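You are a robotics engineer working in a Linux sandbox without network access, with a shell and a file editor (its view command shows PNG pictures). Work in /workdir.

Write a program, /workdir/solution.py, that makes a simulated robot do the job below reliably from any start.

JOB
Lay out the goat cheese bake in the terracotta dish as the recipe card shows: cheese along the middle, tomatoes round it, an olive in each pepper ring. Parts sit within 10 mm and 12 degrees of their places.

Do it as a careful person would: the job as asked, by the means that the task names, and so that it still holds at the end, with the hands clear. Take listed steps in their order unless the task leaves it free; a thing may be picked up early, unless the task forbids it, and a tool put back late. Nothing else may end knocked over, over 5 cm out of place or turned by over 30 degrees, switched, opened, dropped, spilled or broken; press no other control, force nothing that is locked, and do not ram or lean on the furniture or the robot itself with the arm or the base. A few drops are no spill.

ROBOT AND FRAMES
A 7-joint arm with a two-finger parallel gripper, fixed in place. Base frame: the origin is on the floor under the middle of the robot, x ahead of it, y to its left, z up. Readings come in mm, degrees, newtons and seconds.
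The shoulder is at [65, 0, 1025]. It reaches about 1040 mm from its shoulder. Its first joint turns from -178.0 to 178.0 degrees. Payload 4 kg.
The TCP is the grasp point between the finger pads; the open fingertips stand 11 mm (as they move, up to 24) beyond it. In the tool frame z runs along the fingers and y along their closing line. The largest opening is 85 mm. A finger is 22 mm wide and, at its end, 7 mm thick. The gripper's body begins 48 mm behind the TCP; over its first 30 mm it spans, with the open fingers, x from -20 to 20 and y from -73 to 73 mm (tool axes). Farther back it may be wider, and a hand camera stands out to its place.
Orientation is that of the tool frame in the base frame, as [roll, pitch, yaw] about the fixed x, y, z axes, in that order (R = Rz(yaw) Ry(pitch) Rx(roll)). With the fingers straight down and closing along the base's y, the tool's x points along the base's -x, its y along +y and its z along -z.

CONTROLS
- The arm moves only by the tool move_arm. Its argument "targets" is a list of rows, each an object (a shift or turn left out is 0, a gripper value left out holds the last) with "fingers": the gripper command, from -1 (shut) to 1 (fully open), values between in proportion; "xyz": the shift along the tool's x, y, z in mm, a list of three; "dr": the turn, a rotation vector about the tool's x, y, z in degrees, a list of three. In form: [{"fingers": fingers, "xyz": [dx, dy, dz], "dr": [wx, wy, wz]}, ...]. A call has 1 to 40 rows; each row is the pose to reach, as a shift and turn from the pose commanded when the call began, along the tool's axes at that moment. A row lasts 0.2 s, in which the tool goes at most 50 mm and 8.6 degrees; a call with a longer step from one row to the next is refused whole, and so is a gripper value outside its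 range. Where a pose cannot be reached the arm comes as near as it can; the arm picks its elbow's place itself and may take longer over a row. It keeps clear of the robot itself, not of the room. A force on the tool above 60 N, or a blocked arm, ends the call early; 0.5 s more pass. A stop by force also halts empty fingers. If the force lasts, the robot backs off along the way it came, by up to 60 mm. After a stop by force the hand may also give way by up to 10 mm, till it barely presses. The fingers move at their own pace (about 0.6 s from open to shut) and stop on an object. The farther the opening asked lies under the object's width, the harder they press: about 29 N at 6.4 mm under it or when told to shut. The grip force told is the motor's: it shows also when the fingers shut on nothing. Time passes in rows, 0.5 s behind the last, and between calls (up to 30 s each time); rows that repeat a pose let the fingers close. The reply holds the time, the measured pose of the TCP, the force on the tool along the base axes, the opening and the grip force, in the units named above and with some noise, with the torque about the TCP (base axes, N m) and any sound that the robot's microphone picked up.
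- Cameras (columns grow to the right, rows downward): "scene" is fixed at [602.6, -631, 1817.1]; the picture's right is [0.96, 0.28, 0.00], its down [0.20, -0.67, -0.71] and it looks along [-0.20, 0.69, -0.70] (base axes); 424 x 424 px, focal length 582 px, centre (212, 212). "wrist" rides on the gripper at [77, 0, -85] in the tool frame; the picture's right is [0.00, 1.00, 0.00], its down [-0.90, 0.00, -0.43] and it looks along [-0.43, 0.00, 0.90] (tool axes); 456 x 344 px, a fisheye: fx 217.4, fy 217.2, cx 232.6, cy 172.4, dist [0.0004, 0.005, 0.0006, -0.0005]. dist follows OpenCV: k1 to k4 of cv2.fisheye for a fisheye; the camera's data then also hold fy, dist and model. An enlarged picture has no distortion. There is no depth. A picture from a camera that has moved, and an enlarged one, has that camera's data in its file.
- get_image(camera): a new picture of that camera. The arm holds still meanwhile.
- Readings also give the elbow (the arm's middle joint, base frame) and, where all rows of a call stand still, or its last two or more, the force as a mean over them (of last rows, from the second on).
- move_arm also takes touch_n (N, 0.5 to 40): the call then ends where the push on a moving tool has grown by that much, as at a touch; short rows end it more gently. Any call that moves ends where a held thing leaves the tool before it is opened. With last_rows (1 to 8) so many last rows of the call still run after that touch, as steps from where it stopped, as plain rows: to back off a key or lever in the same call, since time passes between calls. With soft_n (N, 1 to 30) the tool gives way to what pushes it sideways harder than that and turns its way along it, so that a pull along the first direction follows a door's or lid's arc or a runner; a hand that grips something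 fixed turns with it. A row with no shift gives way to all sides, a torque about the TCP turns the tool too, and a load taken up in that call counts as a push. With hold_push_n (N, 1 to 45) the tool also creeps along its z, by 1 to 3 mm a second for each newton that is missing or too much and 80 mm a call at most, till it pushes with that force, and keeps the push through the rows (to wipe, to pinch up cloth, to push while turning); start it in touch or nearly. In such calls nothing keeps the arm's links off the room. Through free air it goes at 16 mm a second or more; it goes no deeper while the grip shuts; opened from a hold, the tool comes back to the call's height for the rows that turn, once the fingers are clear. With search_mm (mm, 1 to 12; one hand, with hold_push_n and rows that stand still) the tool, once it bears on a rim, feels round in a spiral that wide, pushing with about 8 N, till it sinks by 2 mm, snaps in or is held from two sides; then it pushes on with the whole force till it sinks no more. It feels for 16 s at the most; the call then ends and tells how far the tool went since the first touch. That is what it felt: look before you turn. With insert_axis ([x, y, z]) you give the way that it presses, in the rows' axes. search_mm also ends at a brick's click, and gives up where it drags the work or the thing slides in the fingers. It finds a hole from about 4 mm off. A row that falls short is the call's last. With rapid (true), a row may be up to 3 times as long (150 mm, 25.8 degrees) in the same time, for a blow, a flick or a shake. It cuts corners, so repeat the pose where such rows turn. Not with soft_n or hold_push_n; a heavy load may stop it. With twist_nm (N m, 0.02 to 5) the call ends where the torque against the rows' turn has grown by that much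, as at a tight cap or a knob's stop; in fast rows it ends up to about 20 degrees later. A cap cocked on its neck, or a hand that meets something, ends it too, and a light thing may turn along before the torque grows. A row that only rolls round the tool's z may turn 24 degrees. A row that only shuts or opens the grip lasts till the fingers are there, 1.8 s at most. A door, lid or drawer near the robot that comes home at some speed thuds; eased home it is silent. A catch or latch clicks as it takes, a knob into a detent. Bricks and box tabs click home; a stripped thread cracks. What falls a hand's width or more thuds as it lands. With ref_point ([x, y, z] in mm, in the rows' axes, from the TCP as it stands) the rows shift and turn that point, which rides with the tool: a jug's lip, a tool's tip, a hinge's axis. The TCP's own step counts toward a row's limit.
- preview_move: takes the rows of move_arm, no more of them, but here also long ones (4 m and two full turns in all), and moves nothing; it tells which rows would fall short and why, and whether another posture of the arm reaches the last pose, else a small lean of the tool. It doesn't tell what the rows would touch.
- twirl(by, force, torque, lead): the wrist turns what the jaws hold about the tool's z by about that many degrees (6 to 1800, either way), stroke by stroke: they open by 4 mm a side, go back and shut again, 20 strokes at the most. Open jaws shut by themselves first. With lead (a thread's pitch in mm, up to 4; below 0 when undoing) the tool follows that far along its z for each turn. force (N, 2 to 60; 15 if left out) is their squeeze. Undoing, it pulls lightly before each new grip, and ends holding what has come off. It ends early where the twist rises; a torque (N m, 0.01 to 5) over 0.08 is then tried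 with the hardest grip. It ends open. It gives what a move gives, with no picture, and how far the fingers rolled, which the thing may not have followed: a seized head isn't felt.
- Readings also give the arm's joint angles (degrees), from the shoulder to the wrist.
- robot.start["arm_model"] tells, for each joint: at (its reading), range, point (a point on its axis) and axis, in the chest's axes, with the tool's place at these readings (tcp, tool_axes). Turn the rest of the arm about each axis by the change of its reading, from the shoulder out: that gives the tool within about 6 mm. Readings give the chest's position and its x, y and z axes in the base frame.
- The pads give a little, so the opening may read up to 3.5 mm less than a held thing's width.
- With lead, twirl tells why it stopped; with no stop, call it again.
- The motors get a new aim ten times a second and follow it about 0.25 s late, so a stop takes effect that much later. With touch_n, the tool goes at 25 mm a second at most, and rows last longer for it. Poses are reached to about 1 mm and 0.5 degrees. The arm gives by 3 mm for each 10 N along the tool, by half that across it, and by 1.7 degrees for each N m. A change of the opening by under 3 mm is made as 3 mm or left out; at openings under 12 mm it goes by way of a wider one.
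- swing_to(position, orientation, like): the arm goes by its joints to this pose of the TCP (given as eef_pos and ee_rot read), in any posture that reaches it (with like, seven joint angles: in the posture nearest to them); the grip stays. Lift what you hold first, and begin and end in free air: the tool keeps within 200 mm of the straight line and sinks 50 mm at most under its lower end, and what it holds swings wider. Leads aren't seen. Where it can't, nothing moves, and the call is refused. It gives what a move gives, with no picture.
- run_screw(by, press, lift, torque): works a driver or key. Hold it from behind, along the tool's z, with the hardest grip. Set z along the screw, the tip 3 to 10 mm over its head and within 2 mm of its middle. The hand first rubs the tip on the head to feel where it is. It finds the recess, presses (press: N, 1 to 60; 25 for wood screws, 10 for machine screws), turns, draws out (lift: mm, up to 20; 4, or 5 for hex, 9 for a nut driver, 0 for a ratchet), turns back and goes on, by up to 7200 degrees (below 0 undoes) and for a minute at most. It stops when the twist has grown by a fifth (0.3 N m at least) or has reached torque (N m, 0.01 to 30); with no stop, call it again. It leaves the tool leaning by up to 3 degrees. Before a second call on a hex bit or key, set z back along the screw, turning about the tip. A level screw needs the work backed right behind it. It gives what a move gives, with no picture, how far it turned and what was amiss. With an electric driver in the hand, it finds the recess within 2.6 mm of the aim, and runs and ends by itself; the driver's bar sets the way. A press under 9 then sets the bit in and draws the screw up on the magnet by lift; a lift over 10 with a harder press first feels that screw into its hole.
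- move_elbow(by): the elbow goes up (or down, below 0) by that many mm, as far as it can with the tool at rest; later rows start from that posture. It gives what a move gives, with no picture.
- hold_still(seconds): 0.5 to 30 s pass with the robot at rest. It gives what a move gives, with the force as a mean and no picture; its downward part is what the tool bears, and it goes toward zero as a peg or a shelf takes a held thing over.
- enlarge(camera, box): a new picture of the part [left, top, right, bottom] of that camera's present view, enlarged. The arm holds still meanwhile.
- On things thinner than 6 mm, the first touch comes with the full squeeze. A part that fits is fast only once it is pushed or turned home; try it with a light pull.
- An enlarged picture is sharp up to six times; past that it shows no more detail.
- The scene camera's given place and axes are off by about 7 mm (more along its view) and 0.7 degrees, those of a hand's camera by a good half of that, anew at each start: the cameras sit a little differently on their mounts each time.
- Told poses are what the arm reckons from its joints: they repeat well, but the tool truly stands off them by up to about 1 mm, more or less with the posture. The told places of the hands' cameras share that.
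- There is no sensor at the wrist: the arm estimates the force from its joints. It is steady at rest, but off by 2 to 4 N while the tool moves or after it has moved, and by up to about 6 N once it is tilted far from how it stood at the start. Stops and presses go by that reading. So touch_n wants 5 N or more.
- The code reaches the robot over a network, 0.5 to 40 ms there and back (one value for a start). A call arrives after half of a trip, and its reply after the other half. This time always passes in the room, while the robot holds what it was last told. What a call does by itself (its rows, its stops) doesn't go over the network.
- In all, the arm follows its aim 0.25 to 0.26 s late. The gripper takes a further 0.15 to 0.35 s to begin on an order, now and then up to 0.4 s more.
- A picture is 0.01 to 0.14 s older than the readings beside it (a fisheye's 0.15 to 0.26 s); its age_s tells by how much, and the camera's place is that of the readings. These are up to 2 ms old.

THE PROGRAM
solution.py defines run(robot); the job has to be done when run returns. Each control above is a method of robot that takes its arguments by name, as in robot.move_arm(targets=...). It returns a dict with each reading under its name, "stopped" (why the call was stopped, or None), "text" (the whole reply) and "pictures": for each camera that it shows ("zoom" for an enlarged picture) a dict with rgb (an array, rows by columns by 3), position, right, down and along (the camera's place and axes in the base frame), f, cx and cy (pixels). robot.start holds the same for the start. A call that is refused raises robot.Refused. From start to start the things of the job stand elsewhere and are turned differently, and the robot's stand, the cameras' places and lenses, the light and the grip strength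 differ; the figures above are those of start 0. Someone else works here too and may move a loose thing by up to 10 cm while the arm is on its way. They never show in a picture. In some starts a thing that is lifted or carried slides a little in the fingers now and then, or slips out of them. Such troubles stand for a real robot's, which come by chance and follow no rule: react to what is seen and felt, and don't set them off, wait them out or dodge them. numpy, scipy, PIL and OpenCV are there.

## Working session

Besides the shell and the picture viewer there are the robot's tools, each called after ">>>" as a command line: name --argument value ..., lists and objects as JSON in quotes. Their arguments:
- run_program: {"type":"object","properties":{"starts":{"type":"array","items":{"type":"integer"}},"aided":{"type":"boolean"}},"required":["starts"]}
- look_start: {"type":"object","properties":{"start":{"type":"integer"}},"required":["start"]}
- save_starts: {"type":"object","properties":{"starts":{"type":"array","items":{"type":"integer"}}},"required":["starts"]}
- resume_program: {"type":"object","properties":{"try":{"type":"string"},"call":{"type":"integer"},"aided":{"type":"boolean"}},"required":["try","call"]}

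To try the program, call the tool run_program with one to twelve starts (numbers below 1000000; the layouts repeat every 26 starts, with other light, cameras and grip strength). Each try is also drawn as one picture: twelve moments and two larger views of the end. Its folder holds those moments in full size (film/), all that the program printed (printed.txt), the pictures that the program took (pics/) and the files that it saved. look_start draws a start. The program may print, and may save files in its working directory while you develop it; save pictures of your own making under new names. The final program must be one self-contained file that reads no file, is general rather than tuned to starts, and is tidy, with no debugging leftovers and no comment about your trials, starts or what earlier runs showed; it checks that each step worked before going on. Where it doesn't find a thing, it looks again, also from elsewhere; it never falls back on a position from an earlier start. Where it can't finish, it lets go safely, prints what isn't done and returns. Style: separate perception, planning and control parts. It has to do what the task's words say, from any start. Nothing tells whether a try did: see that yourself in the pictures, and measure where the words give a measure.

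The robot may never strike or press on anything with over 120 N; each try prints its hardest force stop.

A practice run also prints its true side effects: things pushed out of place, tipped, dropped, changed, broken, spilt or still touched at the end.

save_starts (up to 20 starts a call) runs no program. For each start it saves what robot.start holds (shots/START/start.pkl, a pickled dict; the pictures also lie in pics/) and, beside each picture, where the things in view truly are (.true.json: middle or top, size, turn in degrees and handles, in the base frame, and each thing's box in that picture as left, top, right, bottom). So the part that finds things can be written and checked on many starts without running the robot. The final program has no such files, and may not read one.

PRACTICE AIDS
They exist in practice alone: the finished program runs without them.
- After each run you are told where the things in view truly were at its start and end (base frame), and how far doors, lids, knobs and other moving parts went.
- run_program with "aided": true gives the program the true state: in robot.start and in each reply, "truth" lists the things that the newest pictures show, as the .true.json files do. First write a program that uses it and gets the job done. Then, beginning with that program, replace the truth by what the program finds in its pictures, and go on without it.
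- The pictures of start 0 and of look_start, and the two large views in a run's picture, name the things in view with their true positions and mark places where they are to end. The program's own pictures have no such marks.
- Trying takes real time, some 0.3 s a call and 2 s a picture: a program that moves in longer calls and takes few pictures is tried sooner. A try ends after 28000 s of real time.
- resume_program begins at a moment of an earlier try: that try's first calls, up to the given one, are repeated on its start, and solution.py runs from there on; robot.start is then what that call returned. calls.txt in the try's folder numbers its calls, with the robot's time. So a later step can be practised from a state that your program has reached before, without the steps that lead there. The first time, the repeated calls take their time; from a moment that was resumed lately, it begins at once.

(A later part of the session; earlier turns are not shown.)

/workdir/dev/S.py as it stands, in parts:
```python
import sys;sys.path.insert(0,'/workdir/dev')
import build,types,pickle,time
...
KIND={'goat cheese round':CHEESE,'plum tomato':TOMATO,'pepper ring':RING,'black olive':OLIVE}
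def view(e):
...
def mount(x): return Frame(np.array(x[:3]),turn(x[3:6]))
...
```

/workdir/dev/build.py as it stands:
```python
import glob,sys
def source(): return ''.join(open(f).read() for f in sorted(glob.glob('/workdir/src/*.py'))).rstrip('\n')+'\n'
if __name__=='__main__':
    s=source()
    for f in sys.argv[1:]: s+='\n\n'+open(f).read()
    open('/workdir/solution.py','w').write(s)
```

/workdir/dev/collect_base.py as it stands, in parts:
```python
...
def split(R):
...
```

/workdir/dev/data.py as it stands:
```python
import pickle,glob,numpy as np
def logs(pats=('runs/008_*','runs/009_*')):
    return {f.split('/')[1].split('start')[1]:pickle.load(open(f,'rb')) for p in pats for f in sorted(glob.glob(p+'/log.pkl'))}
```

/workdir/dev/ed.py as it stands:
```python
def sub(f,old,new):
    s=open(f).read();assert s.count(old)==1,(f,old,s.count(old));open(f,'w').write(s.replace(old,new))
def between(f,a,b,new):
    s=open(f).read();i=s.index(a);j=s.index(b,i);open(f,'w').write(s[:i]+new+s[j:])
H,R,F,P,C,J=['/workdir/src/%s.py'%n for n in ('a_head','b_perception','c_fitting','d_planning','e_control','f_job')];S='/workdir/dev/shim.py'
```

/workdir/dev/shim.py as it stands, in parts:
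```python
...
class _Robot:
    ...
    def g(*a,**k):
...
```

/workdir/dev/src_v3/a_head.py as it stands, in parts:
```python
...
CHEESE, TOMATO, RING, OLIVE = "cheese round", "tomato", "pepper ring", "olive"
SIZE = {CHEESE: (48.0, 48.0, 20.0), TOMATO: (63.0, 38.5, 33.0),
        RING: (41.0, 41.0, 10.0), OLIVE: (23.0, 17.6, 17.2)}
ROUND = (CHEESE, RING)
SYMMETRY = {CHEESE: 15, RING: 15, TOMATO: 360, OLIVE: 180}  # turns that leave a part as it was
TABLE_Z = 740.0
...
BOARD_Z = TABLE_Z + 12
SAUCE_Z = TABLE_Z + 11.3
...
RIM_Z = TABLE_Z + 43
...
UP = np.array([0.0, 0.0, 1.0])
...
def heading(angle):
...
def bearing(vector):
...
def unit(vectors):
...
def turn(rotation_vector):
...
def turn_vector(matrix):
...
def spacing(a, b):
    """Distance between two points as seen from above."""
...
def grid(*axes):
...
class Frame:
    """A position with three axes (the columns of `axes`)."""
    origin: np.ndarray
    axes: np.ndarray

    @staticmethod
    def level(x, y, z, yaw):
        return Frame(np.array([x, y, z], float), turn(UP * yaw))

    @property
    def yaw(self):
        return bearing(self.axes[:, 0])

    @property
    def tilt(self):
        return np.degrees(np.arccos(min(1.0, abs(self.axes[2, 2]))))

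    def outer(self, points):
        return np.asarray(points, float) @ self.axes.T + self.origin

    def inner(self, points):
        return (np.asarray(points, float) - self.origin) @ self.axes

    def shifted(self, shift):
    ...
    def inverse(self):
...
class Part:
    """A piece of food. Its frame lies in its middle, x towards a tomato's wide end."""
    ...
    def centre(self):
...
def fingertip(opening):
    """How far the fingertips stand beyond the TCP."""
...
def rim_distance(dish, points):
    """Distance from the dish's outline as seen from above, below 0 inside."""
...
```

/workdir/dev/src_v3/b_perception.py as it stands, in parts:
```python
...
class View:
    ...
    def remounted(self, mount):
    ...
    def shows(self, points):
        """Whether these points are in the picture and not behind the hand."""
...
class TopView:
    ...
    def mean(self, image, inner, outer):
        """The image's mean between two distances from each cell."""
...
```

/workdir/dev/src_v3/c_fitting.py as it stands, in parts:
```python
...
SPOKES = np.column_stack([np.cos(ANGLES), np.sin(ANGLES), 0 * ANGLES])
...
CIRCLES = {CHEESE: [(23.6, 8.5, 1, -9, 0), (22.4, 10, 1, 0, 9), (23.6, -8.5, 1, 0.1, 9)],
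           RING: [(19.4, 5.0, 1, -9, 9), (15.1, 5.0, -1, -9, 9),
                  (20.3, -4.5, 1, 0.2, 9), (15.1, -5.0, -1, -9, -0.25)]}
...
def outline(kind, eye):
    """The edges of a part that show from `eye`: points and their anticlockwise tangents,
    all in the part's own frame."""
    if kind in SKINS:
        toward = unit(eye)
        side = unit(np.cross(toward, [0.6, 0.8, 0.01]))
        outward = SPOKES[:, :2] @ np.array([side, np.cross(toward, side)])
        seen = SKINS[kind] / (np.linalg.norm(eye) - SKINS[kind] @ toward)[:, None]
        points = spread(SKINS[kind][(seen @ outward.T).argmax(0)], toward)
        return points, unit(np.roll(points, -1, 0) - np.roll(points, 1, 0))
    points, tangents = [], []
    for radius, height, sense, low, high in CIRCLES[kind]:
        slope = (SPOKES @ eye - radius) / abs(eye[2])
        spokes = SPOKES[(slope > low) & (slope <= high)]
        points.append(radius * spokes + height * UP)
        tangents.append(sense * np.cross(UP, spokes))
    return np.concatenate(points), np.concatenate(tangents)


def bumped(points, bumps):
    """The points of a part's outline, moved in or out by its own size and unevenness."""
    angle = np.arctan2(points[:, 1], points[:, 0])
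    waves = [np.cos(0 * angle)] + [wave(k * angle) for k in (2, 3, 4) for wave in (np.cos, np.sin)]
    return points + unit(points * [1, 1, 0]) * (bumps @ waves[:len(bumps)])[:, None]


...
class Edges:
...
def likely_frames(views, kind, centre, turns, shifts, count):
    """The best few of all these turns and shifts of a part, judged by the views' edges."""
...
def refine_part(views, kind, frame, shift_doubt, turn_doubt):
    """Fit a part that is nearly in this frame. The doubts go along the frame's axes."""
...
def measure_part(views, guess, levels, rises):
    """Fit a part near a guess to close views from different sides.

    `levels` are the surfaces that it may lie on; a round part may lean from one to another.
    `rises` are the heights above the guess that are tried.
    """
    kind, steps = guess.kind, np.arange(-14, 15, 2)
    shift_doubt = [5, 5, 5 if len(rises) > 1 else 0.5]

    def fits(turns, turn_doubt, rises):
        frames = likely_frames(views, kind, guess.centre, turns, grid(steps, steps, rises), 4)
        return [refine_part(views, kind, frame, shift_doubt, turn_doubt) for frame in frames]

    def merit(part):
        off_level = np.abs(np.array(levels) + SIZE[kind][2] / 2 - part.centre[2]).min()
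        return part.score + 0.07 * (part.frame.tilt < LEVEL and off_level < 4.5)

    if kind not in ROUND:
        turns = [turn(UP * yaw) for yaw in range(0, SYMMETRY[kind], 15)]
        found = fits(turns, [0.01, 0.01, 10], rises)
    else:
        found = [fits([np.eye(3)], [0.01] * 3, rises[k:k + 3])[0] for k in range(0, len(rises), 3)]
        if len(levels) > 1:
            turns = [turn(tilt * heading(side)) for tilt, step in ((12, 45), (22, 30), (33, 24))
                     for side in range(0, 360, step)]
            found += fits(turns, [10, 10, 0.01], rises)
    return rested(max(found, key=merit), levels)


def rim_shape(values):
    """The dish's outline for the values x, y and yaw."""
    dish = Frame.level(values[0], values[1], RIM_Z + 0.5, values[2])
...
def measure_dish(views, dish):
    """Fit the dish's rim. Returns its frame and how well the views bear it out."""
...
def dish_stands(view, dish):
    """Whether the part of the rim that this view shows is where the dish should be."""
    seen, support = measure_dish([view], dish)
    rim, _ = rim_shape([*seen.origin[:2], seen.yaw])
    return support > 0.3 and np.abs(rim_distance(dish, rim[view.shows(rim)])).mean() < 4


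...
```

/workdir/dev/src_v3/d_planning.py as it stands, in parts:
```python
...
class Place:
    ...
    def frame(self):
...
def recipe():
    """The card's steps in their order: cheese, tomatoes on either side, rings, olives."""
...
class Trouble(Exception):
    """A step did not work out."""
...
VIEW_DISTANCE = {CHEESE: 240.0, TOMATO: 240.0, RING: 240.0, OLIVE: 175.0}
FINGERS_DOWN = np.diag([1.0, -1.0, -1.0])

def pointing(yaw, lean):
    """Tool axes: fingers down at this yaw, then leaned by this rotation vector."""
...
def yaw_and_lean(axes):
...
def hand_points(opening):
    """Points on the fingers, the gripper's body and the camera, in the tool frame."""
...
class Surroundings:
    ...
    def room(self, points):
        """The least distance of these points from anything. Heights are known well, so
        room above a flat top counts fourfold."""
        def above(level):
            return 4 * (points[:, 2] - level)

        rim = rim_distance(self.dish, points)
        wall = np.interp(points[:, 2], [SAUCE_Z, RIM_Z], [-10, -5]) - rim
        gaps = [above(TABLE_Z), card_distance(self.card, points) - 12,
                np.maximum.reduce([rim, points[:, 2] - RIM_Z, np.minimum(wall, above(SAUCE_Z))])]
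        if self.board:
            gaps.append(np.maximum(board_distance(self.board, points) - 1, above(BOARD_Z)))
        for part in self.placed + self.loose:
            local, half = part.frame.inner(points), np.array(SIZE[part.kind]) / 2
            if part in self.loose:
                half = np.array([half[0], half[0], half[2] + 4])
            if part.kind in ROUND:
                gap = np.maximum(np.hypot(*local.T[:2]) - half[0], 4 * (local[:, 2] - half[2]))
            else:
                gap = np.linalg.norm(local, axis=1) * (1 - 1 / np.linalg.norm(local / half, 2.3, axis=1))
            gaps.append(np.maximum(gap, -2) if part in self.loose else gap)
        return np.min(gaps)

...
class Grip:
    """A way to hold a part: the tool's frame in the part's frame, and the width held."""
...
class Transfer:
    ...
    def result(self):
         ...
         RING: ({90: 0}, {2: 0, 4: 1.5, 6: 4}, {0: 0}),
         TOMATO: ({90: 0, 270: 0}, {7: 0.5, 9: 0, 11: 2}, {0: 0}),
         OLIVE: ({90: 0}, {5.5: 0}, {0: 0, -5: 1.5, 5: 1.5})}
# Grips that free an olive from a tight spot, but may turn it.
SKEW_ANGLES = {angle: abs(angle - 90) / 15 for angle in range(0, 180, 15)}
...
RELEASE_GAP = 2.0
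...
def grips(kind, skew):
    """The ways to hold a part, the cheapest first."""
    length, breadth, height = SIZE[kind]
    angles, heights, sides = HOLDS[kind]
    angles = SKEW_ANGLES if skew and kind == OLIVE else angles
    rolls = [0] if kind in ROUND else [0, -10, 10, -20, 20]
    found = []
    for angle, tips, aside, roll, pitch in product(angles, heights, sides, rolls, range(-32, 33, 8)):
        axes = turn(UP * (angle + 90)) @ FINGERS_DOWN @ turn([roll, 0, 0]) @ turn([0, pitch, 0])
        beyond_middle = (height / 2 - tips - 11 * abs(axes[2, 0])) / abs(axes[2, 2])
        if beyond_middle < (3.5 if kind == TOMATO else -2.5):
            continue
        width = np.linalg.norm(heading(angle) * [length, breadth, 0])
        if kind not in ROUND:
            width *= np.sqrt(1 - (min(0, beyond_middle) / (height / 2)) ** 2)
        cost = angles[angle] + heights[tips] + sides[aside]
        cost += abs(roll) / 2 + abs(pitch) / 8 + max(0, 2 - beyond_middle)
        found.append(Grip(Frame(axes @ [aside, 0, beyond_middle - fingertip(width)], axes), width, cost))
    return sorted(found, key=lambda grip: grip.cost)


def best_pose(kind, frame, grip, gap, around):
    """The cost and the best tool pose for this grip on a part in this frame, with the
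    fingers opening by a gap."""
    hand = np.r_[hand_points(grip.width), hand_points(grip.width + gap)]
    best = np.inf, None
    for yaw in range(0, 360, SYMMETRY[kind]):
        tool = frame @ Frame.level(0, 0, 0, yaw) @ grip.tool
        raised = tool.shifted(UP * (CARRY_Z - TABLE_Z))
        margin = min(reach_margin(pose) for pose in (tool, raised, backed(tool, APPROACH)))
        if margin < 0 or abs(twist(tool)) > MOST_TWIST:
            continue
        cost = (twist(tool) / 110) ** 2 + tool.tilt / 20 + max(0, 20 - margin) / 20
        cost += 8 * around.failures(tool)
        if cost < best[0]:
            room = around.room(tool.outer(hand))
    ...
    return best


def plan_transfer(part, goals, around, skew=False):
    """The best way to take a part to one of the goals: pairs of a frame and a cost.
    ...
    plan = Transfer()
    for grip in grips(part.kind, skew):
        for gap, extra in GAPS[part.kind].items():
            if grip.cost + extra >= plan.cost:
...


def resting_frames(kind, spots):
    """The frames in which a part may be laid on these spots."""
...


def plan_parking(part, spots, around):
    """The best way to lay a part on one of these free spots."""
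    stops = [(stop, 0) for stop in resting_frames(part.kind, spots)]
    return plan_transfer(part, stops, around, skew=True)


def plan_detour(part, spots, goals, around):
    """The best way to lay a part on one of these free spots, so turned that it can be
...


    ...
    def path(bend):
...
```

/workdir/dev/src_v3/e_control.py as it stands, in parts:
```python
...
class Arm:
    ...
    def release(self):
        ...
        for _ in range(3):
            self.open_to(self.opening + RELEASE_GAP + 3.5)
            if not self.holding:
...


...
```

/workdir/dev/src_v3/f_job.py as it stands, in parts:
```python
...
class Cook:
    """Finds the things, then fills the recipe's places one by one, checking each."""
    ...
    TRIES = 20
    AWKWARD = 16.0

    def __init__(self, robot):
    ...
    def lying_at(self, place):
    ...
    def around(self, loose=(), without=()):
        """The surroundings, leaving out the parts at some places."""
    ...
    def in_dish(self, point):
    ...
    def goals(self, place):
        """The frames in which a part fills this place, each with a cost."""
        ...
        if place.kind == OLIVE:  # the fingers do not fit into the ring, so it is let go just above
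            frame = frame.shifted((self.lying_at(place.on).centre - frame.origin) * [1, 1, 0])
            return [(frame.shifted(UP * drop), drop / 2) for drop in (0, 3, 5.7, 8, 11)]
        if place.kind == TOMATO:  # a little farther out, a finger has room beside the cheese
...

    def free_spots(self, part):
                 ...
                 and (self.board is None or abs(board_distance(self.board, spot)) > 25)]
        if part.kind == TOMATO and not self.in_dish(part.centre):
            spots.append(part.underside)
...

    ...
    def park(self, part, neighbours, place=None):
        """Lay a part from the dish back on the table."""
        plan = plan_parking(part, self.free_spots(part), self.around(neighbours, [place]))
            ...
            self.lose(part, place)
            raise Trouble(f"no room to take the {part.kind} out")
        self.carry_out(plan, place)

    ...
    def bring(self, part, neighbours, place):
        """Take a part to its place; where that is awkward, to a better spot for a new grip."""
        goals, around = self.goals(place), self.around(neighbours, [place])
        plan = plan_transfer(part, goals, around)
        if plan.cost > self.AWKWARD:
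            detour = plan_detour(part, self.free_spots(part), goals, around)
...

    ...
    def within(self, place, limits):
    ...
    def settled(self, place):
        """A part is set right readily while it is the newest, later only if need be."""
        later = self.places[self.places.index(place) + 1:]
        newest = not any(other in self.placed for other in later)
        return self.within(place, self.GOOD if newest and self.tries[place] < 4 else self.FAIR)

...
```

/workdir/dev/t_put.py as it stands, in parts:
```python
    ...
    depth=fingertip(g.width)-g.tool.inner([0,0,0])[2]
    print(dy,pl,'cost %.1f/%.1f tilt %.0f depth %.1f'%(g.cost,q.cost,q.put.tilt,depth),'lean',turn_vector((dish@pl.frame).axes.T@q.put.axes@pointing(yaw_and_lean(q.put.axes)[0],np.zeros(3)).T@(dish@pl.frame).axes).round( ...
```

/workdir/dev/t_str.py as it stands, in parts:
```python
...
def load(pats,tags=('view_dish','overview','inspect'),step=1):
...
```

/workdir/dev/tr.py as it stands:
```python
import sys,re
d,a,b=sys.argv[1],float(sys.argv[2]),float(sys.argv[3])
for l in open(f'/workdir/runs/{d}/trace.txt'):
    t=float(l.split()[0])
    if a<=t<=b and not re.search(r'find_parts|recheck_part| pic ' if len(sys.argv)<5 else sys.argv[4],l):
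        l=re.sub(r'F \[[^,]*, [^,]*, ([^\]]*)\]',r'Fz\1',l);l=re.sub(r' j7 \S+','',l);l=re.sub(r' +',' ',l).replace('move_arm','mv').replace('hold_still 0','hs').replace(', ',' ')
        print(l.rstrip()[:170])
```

```bash
cd /workdir; cp -r src dev/src_v4; cd dev; python3 - <<'E'
from ed import *
sub(C,"self.opening + RELEASE_GAP + 3.5","self.opening + RELEASE_GAP + 2.5")
sub(P,"gap = np.maximum(np.hypot(*local.T[:2]) - half[0], 4 * (local[:, 2] - half[2]))","gap = np.maximum(np.hypot(*local.T[:2]) - half[0] - BERTH[part.kind],\n                                 4 * (local[:, 2] - half[2]))")
sub(P,"FINGERS_DOWN = ","BERTH = {CHEESE: 1.5, RING: 0.0}\nFINGERS_DOWN = ")
sub(P,"cost += abs(roll) / 2 +","cost += (roll / 7) ** 2 +")
E
cat > t_put2.py <<'E'
import sys;sys.path.insert(0,'/workdir/dev')
from S import *
dish=Frame.level(450,250,740,-50);card=Frame.level(5000,5000,0,45)
c=Cook.__new__(Cook);c.card=card;c.dish=dish;c.board=None;c.shunned=[];c.vacated=[];c.loose={}
R=recipe()
for dy in (-3,-1.5,0,1.5,3,5):
  for pl in R[3:6]:
    c.placed={q:Part(q.kind,q.frame.shifted(np.array([0,dy,0])*(q.kind==CHEESE))) for q in R[:R.index(pl)]}
    ar=c.around();p=Part(pl.kind,Frame.level(400,-100,744+SIZE[pl.kind][2]/2,-20));t0=time.time()
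    q=plan_transfer(p,c.goals(pl),ar);g=q.grip
    rel=dish.inverse()@q.result.frame
    depth=fingertip(g.width)-g.tool.inner([0,0,0])[2]
    a=min((x.centre for x in ar.placed if x.kind==CHEESE),key=lambda x:spacing(x,q.put.origin))
    pts=q.put.outer(hand_points(40.6));low=pts[pts[:,2]<772.3];ch=np.hypot(*(low-a).T[:2]).min()-24
    rim=rim_distance(dish,pts);wall=np.maximum.reduce([rim,pts[:,2]-RIM_Z,np.interp(pts[:,2],[SAUCE_Z,RIM_Z],[-10,-5])-rim]).min()
    print(dy,pl.x,'cost %.1f/%.1f tilt %.0f depth %.1f'%(g.cost,q.cost,q.put.tilt,depth),'lean',turn_vector((dish@pl.frame).axes.T@q.put.axes@pointing(yaw_and_lean(q.put.axes)[0],np.zeros(3)).T@(dish@pl.frame).axes).round(),'off',(rel.origin-pl.frame.origin).round(1),'cheese %.1f wall %.1f push %.1f'%(ch,wall,max(0,1-ch+np.clip((4.5-wall)/2,0,1.3))))
E
cd ..; python3 dev/S.py; python3 dev/t_put2.py
```

```text
-3 -74 cost 3.0/9.1 tilt 8 depth 4.0 lean [ 0.  8. -0.] off [-0.9  2.9  0. ] cheese 3.7 wall 2.7 push 0.0
-3 74 cost 3.0/9.4 tilt 8 depth 4.0 lean [-0. -8. -0.] off [0.9 2.9 0. ] cheese 3.7 wall 2.7 push 0.0
-3 0 cost 0.0/0.6 tilt 0 depth 7.5 lean [ 0.  0. -0.] off [-0.  0.  0.] cheese 7.7 wall 7.4 push 0.0
-1.5 -74 cost 3.0/13.1 tilt 8 depth 4.0 lean [ 0.  8. -0.] off [-0.9  2.9  0. ] cheese 2.2 wall 2.7 push 0.0
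-1.5 74 cost 2.0/13.4 tilt 0 depth 5.5 lean [0. 0. 0.] off [0.9 2.9 0. ] cheese 1.1 wall 2.1 push 1.2
-1.5 0 cost 0.0/1.1 tilt 0 depth 7.5 lean [ 0.  0. -0.] off [-0.   1.5  0. ] cheese 7.7 wall 5.9 push 0.0
0 -74 cost 2.0/16.9 tilt 0 depth 5.5 lean [ 0.  0. -0.] off [-0.9  2.9  0. ] cheese -0.4 wall 2.1 push 2.6
0 74 cost 2.0/17.1 tilt 0 depth 5.5 lean [0. 0. 0.] off [0.9 2.9 0. ] cheese -0.4 wall 2.1 push 2.6
0 0 cost 0.0/1.6 tilt 0 depth 7.5 lean [ 0.  0. -0.] off [-0.   1.5  0. ] cheese 6.2 wall 5.9 push 0.0
1.5 -74 cost 4.0/19.6 tilt 10 depth 5.6 lean [-10.   0.   0.] off [-0.4  1.4  0. ] cheese 1.1 wall -0.3 push 1.2
1.5 74 cost 4.0/19.8 tilt 10 depth 5.6 lean [-10.   0.  -0.] off [0.4 1.4 0. ] cheese 1.1 wall -0.3 push 1.2
1.5 0 cost 0.0/2.3 tilt 0 depth 7.5 lean [ 0.  0. -0.] off [0. 3. 0.] cheese 6.2 wall 4.6 push 0.0
3 -74 cost 4.0/21.3 tilt 10 depth 5.6 lean [-10.   0.   0.] off [-0.9  2.9  0. ] cheese 1.2 wall -0.7 push 1.1
3 74 cost 4.0/21.5 tilt 10 depth 5.6 lean [-10.   0.  -0.] off [0.9 2.9 0. ] cheese 1.2 wall -0.7 push 1.1
3 0 cost 0.0/4.1 tilt 0 depth 7.5 lean [ 0.  0. -0.] off [0. 3. 0.] cheese 4.7 wall 4.6 push 0.0
5 -74 cost 3.0/28.4 tilt 13 depth 6.1 lean [-10.   8.  -0.] off [-0.9  2.9  0. ] cheese -0.8 wall -1.8 push 3.1
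5 74 cost 3.0/28.7 tilt 13 depth 6.1 lean [-10.  -8.   0.] off [0.9 2.9 0. ] cheese -0.8 wall -1.8 push 3.1
5 0 cost 2.0/7.8 tilt 10 depth 7.6 lean [-10.   0.  -0.] off [-0.   1.5  0. ] cheese 5.3 wall 2.7 push 0.0
```

```bash
cd /workdir; cat > dev/t_slide.py <<'E'
import sys,re,glob,numpy as np,collections
rows=[]
for d in sorted(glob.glob('/workdir/runs/0[2-4]*')):
    try: B=open(d+'/trace.txt').read().split('==== FILL ')[1:]
    except: continue
    for a in B:
        h=re.findall(r'op (\S+)/\S+ g (\S+).*HELD \[(.*?)\] yaw (\S+) tilt (\S+)',a)
        if len(h)<2: continue
        w=float(h[0][0]);k='tomato' if 31<w<37.2 else 'ring' if 37.2<=w<41 else 'cheese' if w>43 else 'olive'
        z=[float(x[2].split()[2]) for x in h]
        rows.append((k,z[0],max(z)-z[0],'left the tool' in a or 'slipped' in a,d[14:],float(h[0][1])))
for k in ('tomato','cheese','ring','olive'):
    R=[r for r in rows if r[0]==k];print(k,len(R),'slides',[(round(r[1]),round(r[2],1)) for r in R if r[2]>2.2 and not r[3]][:30],'lost',[(round(r[1]),round(r[2],1),r[4],r[5]) for r in R if r[3]])
    print(collections.Counter(round(r[1]) for r in R))
E
python3 dev/t_slide.py
```

```text
tomato 274 slides [(16, 5.7), (15, 2.2), (17, 5.4), (15, 3.9), (15, 2.4), (16, 2.3), (15, 2.5), (18, 2.3), (18, 7.6), (20, 3.1)] lost [(16, 0.7, '025_start1', 6.6), (15, 7.3, '025_start15', 12.8), (20, 0.1, '025_start2', 5.3), (20, 0.0, '030_start10', 7.5), (18, 2.1, '034_start22', 7.3), (17, 0.0, '034_start22', 10.7), (16, 0.0, '042_start23', 12.0), (20, 0.0, '045_start41', 10.3)]
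Counter({18: 70, 16: 64, 19: 46, 20: 34, 15: 33, 17: 22, 14: 4, 22: 1})
cheese 143 slides [(16, 8.8), (18, 3.3), (18, 4.0), (17, 2.7), (16, 3.3), (16, 4.2), (16, 7.8), (17, 4.2), (12, 3.8), (19, 6.7), (16, 2.5), (11, 5.2), (17, 3.5), (14, 2.3)] lost [(16, 0.0, '025_start3', 4.4), (16, 0.0, '030_start13', 7.3), (17, 0.4, '030_start8', 9.7), (18, 0.2, '034_start12', 3.9), (16, 0.0, '045_start44', 4.7), (28, 0.4, '045_start44', 1.4), (16, 0.0, '045_start46', 4.9)]
Counter({16: 56, 17: 55, 18: 10, 20: 6, 15: 4, 19: 4, 12: 2, 14: 2, 11: 1, 3: 1, 10: 1, 28: 1})
ring 180 slides [(20, 4.8), (16, 5.8), (17, 4.5), (16, 5.6), (16, 5.0), (16, 6.4), (15, 6.6), (16, 6.1), (18, 4.6), (16, 5.8), (16, 5.2), (16, 6.1), (16, 5.0), (16, 5.6), (17, 5.9), (15, 6.5), (16, 5.8), (16, 5.8), (15, 7.1)] lost [(16, 5.7, '042_start12', 7.4), (21, 0.1, '042_start23', 7.8), (16, 3.5, '045_start40', 9.1)]
Counter({20: 71, 19: 65, 16: 14, 21: 10, 22: 8, 15: 4, 23: 3, 18: 3, 17: 2})
olive 196 slides [] lost [(26, 0.0, '025_start0', 1.4), (25, 1.3, '030_start16', 4.5), (27, 0.1, '030_start16', 5.3), (27, 0.4, '030_start16', 5.5), (27, 0.0, '030_start16', 2.0), (27, 0.0, '030_start16', 2.1), (21, 0.5, '030_start6', 16.4), (21, 0.2, '034_start12', 7.8), (17, 0.4, '034_start22', 1.7), (22, 0.2, '043_start22', 11.6), (18, 0.3, '044_start19', 1.2), (20, 0.0, '044_start19', 2.2), (27, 0.1, '045_start44', 3.2), (25, 0.9, '045_start44', 4.5)]
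Counter({21: 79, 22: 71, 20: 11, 27: 10, 23: 9, 26: 7, 24: 3, 25: 3, 17: 1, 18: 1, 19: 1})
```

```bash
cd /workdir/dev; python3 - <<'E'
from ed import *
sub(P,"{7: 0.5, 9: 0, 11: 2}","{7: 0.5, 9: 0, 11: 1.5}")
sub(P,"""    found = []
    for angle, tips""","""    least_depth, firm_depth = (3.5, 7.5) if kind == TOMATO else (-2.5, 2.0)
    found = []
    for angle, tips""")
sub(P,"if beyond_middle < (3.5 if kind == TOMATO else -2.5):","if beyond_middle < least_depth:")
sub(P,"max(0, 2 - beyond_middle)","max(0, firm_depth - beyond_middle)")
E
cd ..; python3 dev/S.py; python3 dev/t_put2.py | grep -v "^\S* 74"
```

```text
-3 -74 cost 0.0/9.6 tilt 0 depth 7.5 lean [ 0.  0. -0.] off [-0.9  2.9  0. ] cheese 2.5 wall 1.7 push 0.0
-3 0 cost 0.0/0.6 tilt 0 depth 7.5 lean [ 0.  0. -0.] off [-0.  0.  0.] cheese 7.7 wall 7.4 push 0.0
-1.5 -74 cost 3.5/14.7 tilt 0 depth 5.5 lean [ 0.  0. -0.] off [-0.9  2.9  0. ] cheese 1.1 wall 2.1 push 1.2
-1.5 0 cost 0.0/1.1 tilt 0 depth 7.5 lean [ 0.  0. -0.] off [-0.   1.5  0. ] cheese 7.7 wall 5.9 push 0.0
0 -74 cost 3.5/18.4 tilt 0 depth 5.5 lean [ 0.  0. -0.] off [-0.9  2.9  0. ] cheese -0.4 wall 2.1 push 2.6
0 0 cost 0.0/1.6 tilt 0 depth 7.5 lean [ 0.  0. -0.] off [-0.   1.5  0. ] cheese 6.2 wall 5.9 push 0.0
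1.5 -74 cost 5.5/21.0 tilt 10 depth 5.6 lean [-10.   0.   0.] off [-0.4  1.4  0. ] cheese 1.1 wall -0.3 push 1.2
1.5 0 cost 0.0/2.3 tilt 0 depth 7.5 lean [ 0.  0. -0.] off [0. 3. 0.] cheese 6.2 wall 4.6 push 0.0
3 -74 cost 5.5/22.8 tilt 10 depth 5.6 lean [-10.   0.   0.] off [-0.9  2.9  0. ] cheese 1.2 wall -0.7 push 1.1
3 0 cost 0.0/4.1 tilt 0 depth 7.5 lean [ 0.  0. -0.] off [0. 3. 0.] cheese 4.7 wall 4.6 push 0.0
5 -74 cost 2.0/28.8 tilt 10 depth 7.6 lean [-10.   0.   0.] off [-0.9  2.9  0. ] cheese -1.1 wall -2.3 push 3.4
5 0 cost 2.0/7.8 tilt 10 depth 7.6 lean [-10.   0.  -0.] off [-0.   1.5  0. ] cheese 5.3 wall 2.7 push 0.0
```

```bash
cd /workdir/dev; python3 - <<'E'
from ed import *
sub(P,"""    rolls = [0] if kind in ROUND else [0, -10, 10, -20, 20]
""","""    rolls = ROLLS.get(kind, {0: 0})
""")
sub(P,"cost += (roll / 7) ** 2 +","cost += rolls[roll] +")
sub(P,"# Grips that free an olive","""# By how much the closing line may slope on an oblong part, each with its cost.
ROLLS = {TOMATO: {0: 0, -10: 1, 10: 1, -20: 8, 20: 8}, OLIVE: {0: 0, -10: 5, 10: 5, -20: 10, 20: 10}}
# Grips that free an olive""")
sub(P,"BERTH = {CHEESE: 1.5,","BERTH = {CHEESE: 2.0,")
E
sed -i 's/for dy in .*/for dy in (-3,-1.5,0,1.5,3,5,7,9):/' t_put2.py
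cd ..; python3 dev/S.py; python3 dev/t_put2.py | grep -v "^\S* 74"
```

```text
-3 -74 cost 0.0/11.3 tilt 0 depth 7.5 lean [ 0.  0. -0.] off [-0.9  2.9  0. ] cheese 2.5 wall 1.7 push 0.0
-3 0 cost 0.0/0.6 tilt 0 depth 7.5 lean [ 0.  0. -0.] off [-0.  0.  0.] cheese 7.7 wall 7.4 push 0.0
-1.5 -74 cost 3.4/15.5 tilt 13 depth 6.1 lean [-10.   8.  -0.] off [-0.  0.  0.] cheese 2.4 wall 0.4 push 0.0
-1.5 0 cost 0.0/1.1 tilt 0 depth 7.5 lean [ 0.  0. -0.] off [-0.   1.5  0. ] cheese 7.7 wall 5.9 push 0.0
0 -74 cost 1.0/19.8 tilt 10 depth 7.6 lean [-10.   0.   0.] off [-0.  0.  0.] cheese 0.7 wall -0.6 push 1.6
0 0 cost 0.0/2.1 tilt 0 depth 7.5 lean [ 0.  0. -0.] off [-0.   1.5  0. ] cheese 6.2 wall 5.9 push 0.0
1.5 -74 cost 3.4/21.5 tilt 13 depth 6.1 lean [-10.   8.  -0.] off [-0.4  1.4  0. ] cheese 1.0 wall -0.7 push 1.3
1.5 0 cost 0.0/2.6 tilt 0 depth 7.5 lean [ 0.  0. -0.] off [0. 3. 0.] cheese 6.2 wall 4.6 push 0.0
3 -74 cost 4.4/22.1 tilt 10 depth 5.6 lean [-10.   0.   0.] off [-0.9  2.9  0. ] cheese 1.2 wall -0.7 push 1.1
3 0 cost 1.0/4.1 tilt 10 depth 7.6 lean [-10.   0.  -0.] off [-0.  0.  0.] cheese 5.8 wall 4.1 push 0.0
5 -74 cost 1.0/30.7 tilt 10 depth 7.6 lean [-10.   0.   0.] off [-0.9  2.9  0. ] cheese -1.1 wall -2.3 push 3.4
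5 0 cost 1.0/6.7 tilt 10 depth 7.6 lean [-10.   0.  -0.] off [-0.   1.5  0. ] cheese 5.3 wall 2.7 push 0.0
7 -74 cost 11.1/39.0 tilt 20 depth 5.9 lean [-20.   0.  -0.] off [-0.9  2.9  0. ] cheese -2.4 wall -2.6 push 4.7
7 0 cost 1.0/10.2 tilt 10 depth 7.6 lean [-10.   0.  -0.] off [-0.   1.5  0. ] cheese 3.3 wall 2.7 push 0.0
9 -74 cost 11.1/39.0 tilt 20 depth 5.9 lean [-20.   0.  -0.] off [-0.9  2.9  0. ] cheese -4.3 wall -2.6 push 6.6
9 0 cost 1.0/12.3 tilt 10 depth 7.6 lean [-10.   0.  -0.] off [0. 3. 0.] cheese 2.8 wall 1.2 push 0.0
```

```bash
cd /workdir/dev; python3 - <<'E'
from ed import *
sub(J,"""            frame = frame.shifted((self.lying_at(place.on).centre - frame.origin) * [1, 1, 0])
""","""            over_ring = (self.lying_at(place.on).centre - frame.origin) * [1, 1, 0]
            frame = frame.shifted(over_ring) @ Frame.level(0, 0, 0, self.OLIVE_TWIST)
""")
sub(J,"""    AWKWARD = 16.0
""","""    AWKWARD = {CHEESE: 16, TOMATO: 28, RING: 16, OLIVE: 16}  # costs that call for a second grip
    OLIVE_TWIST = 3.0  # an olive is a little skew, and turns back by this as it is handled
""")
sub(J,"plan.cost > self.AWKWARD:","plan.cost > self.AWKWARD[part.kind]:")
sub(J,'''        """A part is set right readily while it is the newest, later only if need be."""
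        later = self.places[self.places.index(place) + 1:]
        newest = not any(other in self.placed for other in later)
        return self.within(place, self.GOOD if newest and self.tries[place] < 4 else self.FAIR)''',
'''        """A part is set right readily while nothing is in the way, else only if need be."""
        later = self.places[self.places.index(place) + 1:]
        free = place.kind != OLIVE and not any(other in self.placed for other in later)
        return self.within(place, self.GOOD if free and self.tries[place] < 4 else self.FAIR)''')
E
cat > t_stand.py <<'E'
import sys;sys.path.insert(0,'/workdir/dev')
from S import *
import glob
rng=np.random.default_rng(0);A=[];B=[]
def stat(v,dish):
    seen,support=measure_dish([v],dish)
    rim,tang=rim_shape([*seen.origin[:2],seen.yaw]);sh=v.shows(rim)
    return support,sh.mean(),support*max(sh.sum(),48)/max(sh.sum(),1),np.abs(rim_distance(dish,rim[sh])).mean() if sh.any() else 0
for f in sorted(sum([glob.glob('/workdir/runs/'+p) for p in sys.argv[1:]],[])):
    L=pickle.load(open(f+'/log.pkl','rb'));SN=pickle.load(open(f+'/snap.pkl','rb'))
    for i,e in enumerate(L):
        if e['tag']!='transfer': continue
        k=max(k for k in SN if k<=e['n']);dish=Frame(*SN[k]['dish']);v=view(e).remounted(mount(e['mount']))
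        d=[t for t in e['truth'] if 'dish' in t['name']]
        if d and spacing(d[0]['centre'],dish.origin)>4: continue
        A.append(stat(v,dish))
        for r in (8,15,30,70):
            B.append((r,*stat(v,dish.shifted(r*heading(rng.uniform(0,360))))))
A=np.array(A);B=np.array(B);pickle.dump((A,B),open('/tmp/stand.pkl','wb'))
print(len(A));print(A[np.argsort(A[:,0])][:15].round(2));print(np.percentile(A,[0,1,5,50,95,100],axis=0).round(2))
for r in (8,15,30,70):
    b=B[B[:,0]==r][:,1:];print(r,'old pass %.2f'%((b[:,0]>.3)&(b[:,3]<4)).mean(),[ '%.2f'%((b[:,2]>t)&(b[:,3]<4)).mean() for t in (.3,.35,.4,.45)],[ '%.2f'%((b[:,0]>t)&(b[:,3]<4)).mean() for t in (.15,.2,.25)])
E
cd ..; python3 dev/S.py; python3 dev/t_stand.py '045_*' '034_*'
```

```text
306
[[0.26 0.28 0.47 1.26]
 [0.28 0.29 0.47 0.53]
 [0.29 0.28 0.51 0.73]
 [0.29 0.28 0.51 0.56]
 [0.29 0.28 0.51 0.84]
 [0.29 0.27 0.54 0.26]
 [0.29 0.28 0.52 0.54]
 [0.29 0.28 0.52 0.81]
 [0.29 0.28 0.52 0.82]
 [0.3  0.28 0.53 0.6 ]
 [0.3  0.28 0.54 1.43]
 [0.32 0.28 0.57 1.24]
 [0.32 0.32 0.5  0.93]
 [0.34 0.3  0.55 0.27]
 [0.34 0.3  0.56 2.23]]
[[0.26 0.26 0.47 0.05]
 [0.29 0.27 0.51 0.07]
 [0.34 0.28 0.58 0.14]
 [0.68 0.4  0.85 0.49]
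 [0.92 0.61 0.94 1.52]
 [0.95 0.72 0.95 2.91]]
8 old pass 0.30 ['0.31', '0.30', '0.30', '0.29'] ['0.31', '0.31', '0.30']
15 old pass 0.12 ['0.14', '0.13', '0.10', '0.09'] ['0.20', '0.18', '0.14']
30 old pass 0.01 ['0.03', '0.01', '0.01', '0.01'] ['0.20', '0.08', '0.02']
70 old pass 0.00 ['0.00', '0.00', '0.00', '0.00'] ['0.08', '0.02', '0.00']
```

```bash
cd /workdir/dev; python3 - <<'E'
from ed import *
sub(F,"""    return support > 0.3 and np.abs(rim_distance(dish, rim[view.shows(rim)])).mean() < 4""",
"""    shown = view.shows(rim)
    return support > min(0.38, 0.76 * shown.mean()) and np.abs(rim_distance(dish, rim[shown])).mean() < 4""")
E
cd ..; python3 dev/S.py; python3 dev/tr.py 045_start44 95 260 'move_arm \d+  \[.*op 8|hold_still|recheck' | cut -c1-200 | head -70; python3 dev/pic.py 045_start44 4 380 42 43 44 45 60 61 62 63
```

```text
 96.2 #55 mv 14 T [701.3 -8.6 766.2] Fz-0.8 op 64.0/64.0 g 0.0
 98.0 #56 mv 3 [701.3 -8.6 766.4] Fz-0.5 op 47.6/45.0 g 4.7 HELD [-0.3 0.5 16.4] yaw 57 tilt 0
 100.5 #58 mv 5 [701.1 -8.2 773.9] Fz-2.1 op 47.6/45.0 g 5.4 HELD [ 0.9 0.9 15.9] yaw 57 tilt 0
 102.0 #59 mv 5 [701.9 -8.9 829.9] Fz-2.7 op 47.6/45.0 g 4.0 HELD [ 0.1 1.2 15.9] yaw 57 tilt 0
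 103.6 #60 mv 20 [629.9 67.6 830.1] Fz1.3 op 45.2/45.0 g 0.0 stopped in row 6: the held thing left the tool; the commande
 105.1 #61 mv 3 [630.0 67.7 830.2] Fz-0.4 op 51.2/50.7 g 0.0
 107.6 #63 mv 5 [629.5 68.0 870.3] Fz-2.6 op 51.2/50.7 g 0.1
 107.6 TROUBLE stopped on the way: stopped in row 6: the held thing left the tool; the commanded pose is now the measured one
 111.3 #65 pic 22 view_dish
 111.3 measure_dish [355.7 357.8] -44.4 | err [0.7 0.8] -0.4 sup 0.87
 111.3 #66 pic 23 view_dish
 113.1 #68 pic 24 view_dish
 113.1 find_parts cheese round (313,399)0.91
 113.1 find_parts tomato
 113.1 find_parts pepper ring
 113.1 find_parts olive
 113.1 ==== FILL cheese round at (0 0) in the dish after call 68
 116.8 #70 pic 25 inspect
 116.8 find_parts cheese round (683,17)0.50
 118.3 #72 pic 26 inspect
 118.3 find_parts cheese round
 118.3 TROUBLE no cheese round lies where one was seen
 126.4 #75 pic 27 overview
 129.3 #77 pic 28 overview
 133.0 #79 pic 29 overview
 135.4 #81 pic 30 overview
 135.4 find_parts cheese round (313,401)0.91 (573,269)0.79 (685,15)0.49
 135.4 find_parts tomato (79,573)0.94 (77,449)0.93 (19,517)0.92 (203,565)0.92 (141,507)0.90 (141,629)0.89 (301,873)0.51
 135.4 find_parts pepper ring (653,-102)1.21 (519,-74)1.11 (745,95)0.79
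 135.4 find_parts olive (623,131)0.89 (575,337)0.79 (653,283)0.70
 152.6 #83 pic 31 view_dish
 152.6 measure_dish [355.3 357.7] -44.4 | err [0.3 0.7] -0.4 sup 0.85
 152.6 #84 pic 32 view_dish
 154.4 #86 pic 33 view_dish
 154.4 find_parts cheese round (313,399)0.91
 154.4 find_parts tomato
 154.4 find_parts pepper ring
 154.4 find_parts olive (205,537)0.42 (175,229)0.40
 154.4 ==== FILL cheese round at (0 0) in the dish after call 86
 157.1 #88 pic 34 inspect
 157.1 find_parts cheese round (571,265)0.77
 157.1 #89 pic 35 inspect
 158.9 #91 pic 36 inspect
 158.9 measure_part cheese [570. 264.2 762. ] yaw 0 tilt 0 sc 0.83 | err [0. 0.2 0. ] dyaw 0 truetilt 0
 158.9 find_parts cheese round (570,264)0.79
 158.9 find_parts tomato
 158.9 find_parts pepper ring
 158.9 find_parts olive (580,338)0.88 (622,134)0.73
 158.9 plan_transfer w 48.0 open 64.0 cost 0.0/0.1 pick tilt 0 tw 2 put tilt 0 tw 40 room 28.3 6.9 nb 2
 161.3 #92 mv 7 [569.6 264.1 832.9] Fz-0.2 op 64.0/64.0 g 0.1
 162.4 #93 mv 3 [570.6 264.3 833.7] Fz-1.1 op 64.0/64.0 g 0.1
 162.4 #94 pic 37 pick
 165.8 #95 mv 14 T [569.9 263.9 778.1] Fz-0.9 op 64.0/64.0 g 0.1
 167.3 #96 mv 3 [570.5 264.2 778.6] Fz-0.8 op 47.6/45.0 g 4.6 HELD [-0.1 1.3 16.6] yaw -75 tilt 0
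 169.9 #98 mv 5 [570.4 264.0 786.3] Fz-1.7 op 47.6/45.0 g 4.9 HELD [ 0. 1.1 16.3] yaw -75 tilt 0
 171.4 #99 mv 5 [570.4 264.1 829.5] Fz-2.3 op 47.6/45.0 g 4.5 HELD [-0. 1.2 16.5] yaw -75 tilt 0
 174.5 #100 mv 13 [355.0 358.0 829.0] Fz-2.0 op 47.6/45.0 g 4.6 HELD [ 0. 0. 17.] yaw -75 tilt 0
 174.5 #101 pic 38 transfer
 174.5 measure_dish [355.4 358.1] -44.0 | err [0.4 1.1] -0.0 sup 0.75
 178.1 #102 mv 15 T [355.3 358.6 777.9] Fz-0.2 op 47.6/45.0 g 4.5 HELD [-1.7 -0.4 15.9] yaw -134 tilt 0
 179.6 #103 mv 3 [355.3 358.6 777.9] Fz-0.2 op 53.2/53.1 g 0.1
 182.1 #105 mv 5 [355.2 358.3 818.0] Fz-1.9 op 53.2/53.1 g 0.0
 183.4 #106 mv 4 [354.6 358.0 853.1] Fz0.3 op 52.8/53.1 g 0.0
 185.9 #108 pic 39 view_dish
 185.9 measure_dish [354.7 357.7] -44.3 | err [-0.3 0.7] -0.3 sup 0.87
 185.9 #109 pic 40 view_dish
 187.7 #111 pic 41 view_dish
 187.7 measure_part cheese [355.6 358.4 761.3] yaw 0 tilt 0 sc 0.71 | err [-0.4 0.4 0.3] dyaw 0 truetilt 0
 187.7 find_parts cheese round (355,359)0.92 (311,399)0.91
 187.7 find_parts tomato
```

View /workdir/view/a.png

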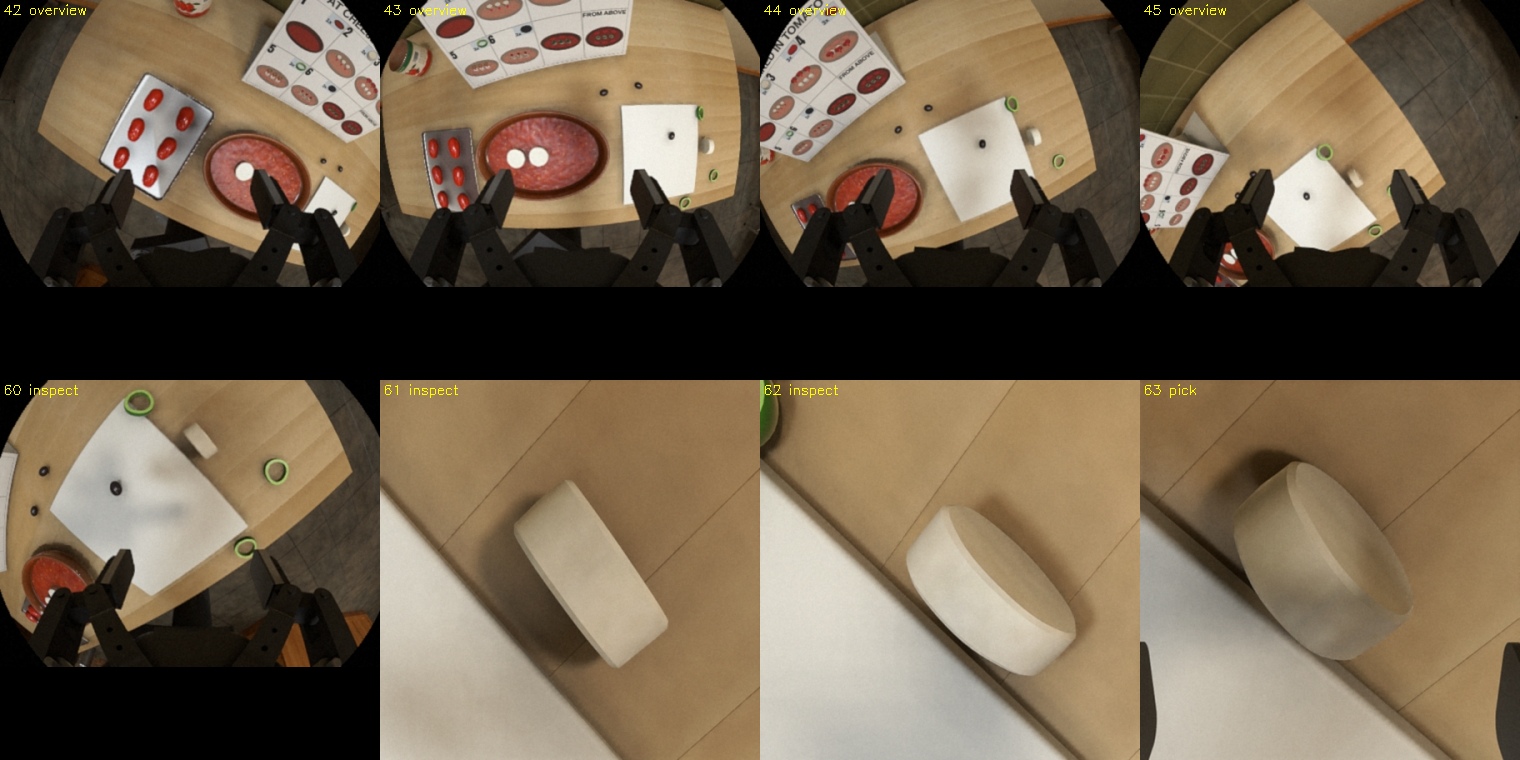

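```bash
cd /workdir/dev; python3 - <<'E'
from ed import *
between(F,"    points, tangents = [], []\n    for radius, height, sense","def bumped",'''    points, tangents, face = [], [], np.copysign(1, eye[2])
    for radius, height, sense, low, high in CIRCLES[kind]:
        slope = np.clip((SPOKES @ eye - radius) / (abs(eye[2]) + 1e-6), -8, 8)
        spokes = SPOKES[(slope > low) & (slope <= high)]
        points.append(radius * spokes + face * height * UP)
        tangents.append(face * sense * np.cross(UP, spokes))
    if abs(unit(eye)[2]) < 0.7:  # seen from the side, its wall ends in two straight edges
        radius, _, half_height = np.array(SIZE[kind]) / 2
        aside = np.degrees(np.arccos(radius / np.hypot(*eye[:2])))
        for side, height in grid([-1, 1], np.arange(2, 2 * half_height - 1, 2) - half_height):
            points.append([radius * heading(bearing(eye) + side * aside) + height * UP])
            tangents.append([side * UP])
    return np.concatenate(points), np.concatenate(tangents)


''')
sub(F,"""            found += fits(turns, [10, 10, 0.01], rises)
""","""            found += fits(turns, [10, 10, 0.01], rises)
        if len(rises) > 1 and max(map(merit, found)) < 0.75:  # it may have fallen on its edge
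            turns = [turn(tilt * heading(side)) for tilt, end in ((54, 360), (72, 360), (90, 180))
                     for side in range(0, end, 15)]
            found += fits(turns, [10, 10, 0.01], rises + (SIZE[kind][0] - SIZE[kind][2]) / 2)
""")
sub(P,'''def best_pose(''','''def edge_grips(kind):
    """The ways to hold a round part that stands on its edge: across its whole width."""
    width = SIZE[kind][0]
    return [Grip(Frame(axes @ [0, 0, 7 - fingertip(width)], axes), width, 0)
            for axes in (FINGERS_DOWN @ turn([0, pitch, 0]) for pitch in (70, -70, 90, -90, 50, -50))]


def best_pose(''')
sub(P,'''def plan_transfer(part, goals, around, skew=False):''','''def plan_transfer(part, goals, around, skew=False):''')
sub(P,"    for grip in grips(part.kind, skew):\n","    for grip in edge_grips(part.kind) if part.on_edge else grips(part.kind, skew):\n")
between(P,"def resting_frames","def plan_detour",'''def resting_frames(part, spots):
    """The frames in which a part may be let go on these spots. One that stands on its edge
    is let go at a slant, from which it falls flat."""
    if part.on_edge:
        turns = [turn(45 * heading(side)) for side in range(0, 360, 45)]
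    else:
        turns = [turn(UP * yaw) for yaw in range(0, SYMMETRY[part.kind], 45)]
    return [Frame(spot - UP * Part(part.kind, Frame(0 * UP, axes)).foot, axes)
            for spot in spots for axes in turns]


def plan_parking(part, spots, around):
    """The best way to lay a part on one of these free spots."""
    return plan_transfer(part, [(stop, 0) for stop in resting_frames(part, spots)], around, skew=True)


''')
sub(P,"for stop in resting_frames(part.kind, spots)]","for stop in resting_frames(part, spots)]")
sub(H,'''    @property
    def underside(self):''','''    @property
    def on_edge(self):
        return self.kind in ROUND and self.frame.tilt > 50

    @property
    def underside(self):''')
sub(J,"        if part.kind == TOMATO and not self.in_dish(part.centre):","        if (part.kind == TOMATO or part.on_edge) and not self.in_dish(part.centre):")
sub(J,'''        """Lay a part from the dish back on the table."""''','''        """Lay a part from the dish, or one that stands on its edge, flat on the table."""''')
sub(J,'''            raise Trouble(f"no room to take the {part.kind} out")''','''            raise Trouble(f"no room to lay the {part.kind} aside")''')
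sub(J,'''        goals, around = self.goals(place), self.around(neighbours, [place])
''','''        if part.on_edge:
            return self.park(part, neighbours, place)
        goals, around = self.goals(place), self.around(neighbours, [place])
''')
E
cat > t_edge.py <<'E'
import sys;sys.path.insert(0,'/workdir/dev')
from S import *
import glob,sol
# replay logged fits of round parts; show flat and steep scores
def cases(pats):
  for f in sorted(sum([glob.glob('/workdir/runs/'+p) for p in pats],[])):
    try: L=pickle.load(open(f+'/log.pkl','rb'));Fi=pickle.load(open(f+'/fits.pkl','rb'))['fits']
    except Exception: continue
    for name,idx,kind,go,ga,ro,ra,sc in Fi:
        if name!='measure_part' or kind not in ROUND or None in idx or L[idx[0]]['tag']!='inspect' or 'verify' in L[idx[0]]['who']: continue
        T=[t for t in L[idx[-1]]['truth']+L[idx[0]]['truth'] if KIND.get(t['name'])==kind]
        if not T: continue
        t=min(T,key=lambda t:spacing(t['centre'],go))
        yield f,idx,[view(L[i]).remounted(mount(L[i]['mount'])) for i in idx],Part(kind,Frame(go,ga)),t,sc
def both(V,g,t):
    low,high=(SAUCE_Z,RIM_Z) if 0 else (TABLE_Z,BOARD_Z+6)
    rises=np.arange(low-3,high+4,3)+SIZE[g.kind][2]/2-g.centre[2];steps=np.arange(-14,15,2)
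    turns=[turn(tilt*heading(side)) for tilt,end in ((54,360),(72,360),(90,180)) for side in range(0,end,15)]
    fr=likely_frames(V,g.kind,g.centre,turns,grid(steps,steps,rises+(SIZE[g.kind][0]-SIZE[g.kind][2])/2),4)
    return max((refine_part(V,g.kind,f,[5,5,5],[10,10,.01]) for f in fr),key=lambda p:p.score)
if __name__=='__main__':
  for f,idx,V,g,t,sc in cases(sys.argv[2:]):
    if sc>float(sys.argv[1]) and t['tilt']<40: continue
    t0=time.time();p=both(V,g,t)
    print(f[14:],idx,g.kind[:6],'true tilt',t['tilt'],'logged %.2f steep %.2f tilt %.0f err'%(sc,p.score,p.frame.tilt),(p.centre-t['centre']).round(1),'%.1fs'%(time.time()-t0),flush=True)
E
cd ..; python3 dev/S.py; python3 dev/t_edge.py 0.72 '045_*' '034_*' '030_*'
```

```text
034_start12 [18, 19] cheese true tilt 180 logged 0.91 steep 0.59 tilt 52 err [-1.1  0.1  0.3] 1.2s
034_start19 [143, 144] pepper true tilt 0 logged 0.68 steep 0.43 tilt 42 err [ 1.1 -0.6  8.7] 1.9s
045_start44 [61, 62] cheese true tilt 87 logged 0.56 steep 0.76 tilt 88 err [-1.6  0.1  4.4] 1.1s
045_start44 [90, 91] cheese true tilt 87 logged 0.55 steep 0.74 tilt 88 err [1.2 1.4 2.6] 1.2s
```

```bash
cd /workdir; python3 dev/t_edge.py 0.86 '045_*' '034_*' '030_*' '025_*' '042_*' > /tmp/edge.txt; wc -l /tmp/edge.txt; awk '{d=$9-$11; print d, $0}' /tmp/edge.txt | sort -n | head -12 | cut -c1-150
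```

```text
165 /tmp/edge.txt
-0.2 045_start44 [61, 62] cheese true tilt 87 logged 0.56 steep 0.76 tilt 88 err [-1.6  0.1  4.4] 1.0s
-0.19 045_start44 [90, 91] cheese true tilt 87 logged 0.55 steep 0.74 tilt 88 err [1.2 1.4 2.6] 1.2s
0.07 025_start20 [141, 142] pepper true tilt 0 logged 0.48 steep 0.41 tilt 49 err [ 0.6 -0.3 -1.3] 2.3s
0.08 025_start15 [122, 123] pepper true tilt 0 logged 0.50 steep 0.42 tilt 53 err [0.1 1.1 2.3] 1.8s
0.08 025_start15 [27, 28] cheese true tilt 0 logged 0.66 steep 0.58 tilt 51 err [-0.2  0.8 -0.2] 1.3s
0.09 025_start0 [105, 106] pepper true tilt 0 logged 0.56 steep 0.47 tilt 47 err [ 2.7 -0.3 -1.3] 2.5s
0.09 025_start20 [168, 169] pepper true tilt 0 logged 0.52 steep 0.43 tilt 48 err [ 1.9 -1.3  3.7] 1.9s
0.1 025_start20 [195, 196] pepper true tilt 0 logged 0.52 steep 0.42 tilt 48 err [ 0.5  0.2 -0.5] 1.7s
0.11 025_start20 [114, 115] pepper true tilt 0 logged 0.52 steep 0.41 tilt 50 err [ 1.3 -1.4  1.1] 1.8s
0.11 025_start7 [131, 132] pepper true tilt 0 logged 0.55 steep 0.44 tilt 45 err [-1.   0.9 -1.2] 1.7s
0.11 025_start7 [137, 138] pepper true tilt 0 logged 0.56 steep 0.45 tilt 44 err [-1.1  0.8 -2. ] 1.7s
0.11 025_start7 [161, 162] pepper true tilt 0 logged 0.58 steep 0.47 tilt 45 err [-0.8  1.2 -0.5] 1.8s
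```

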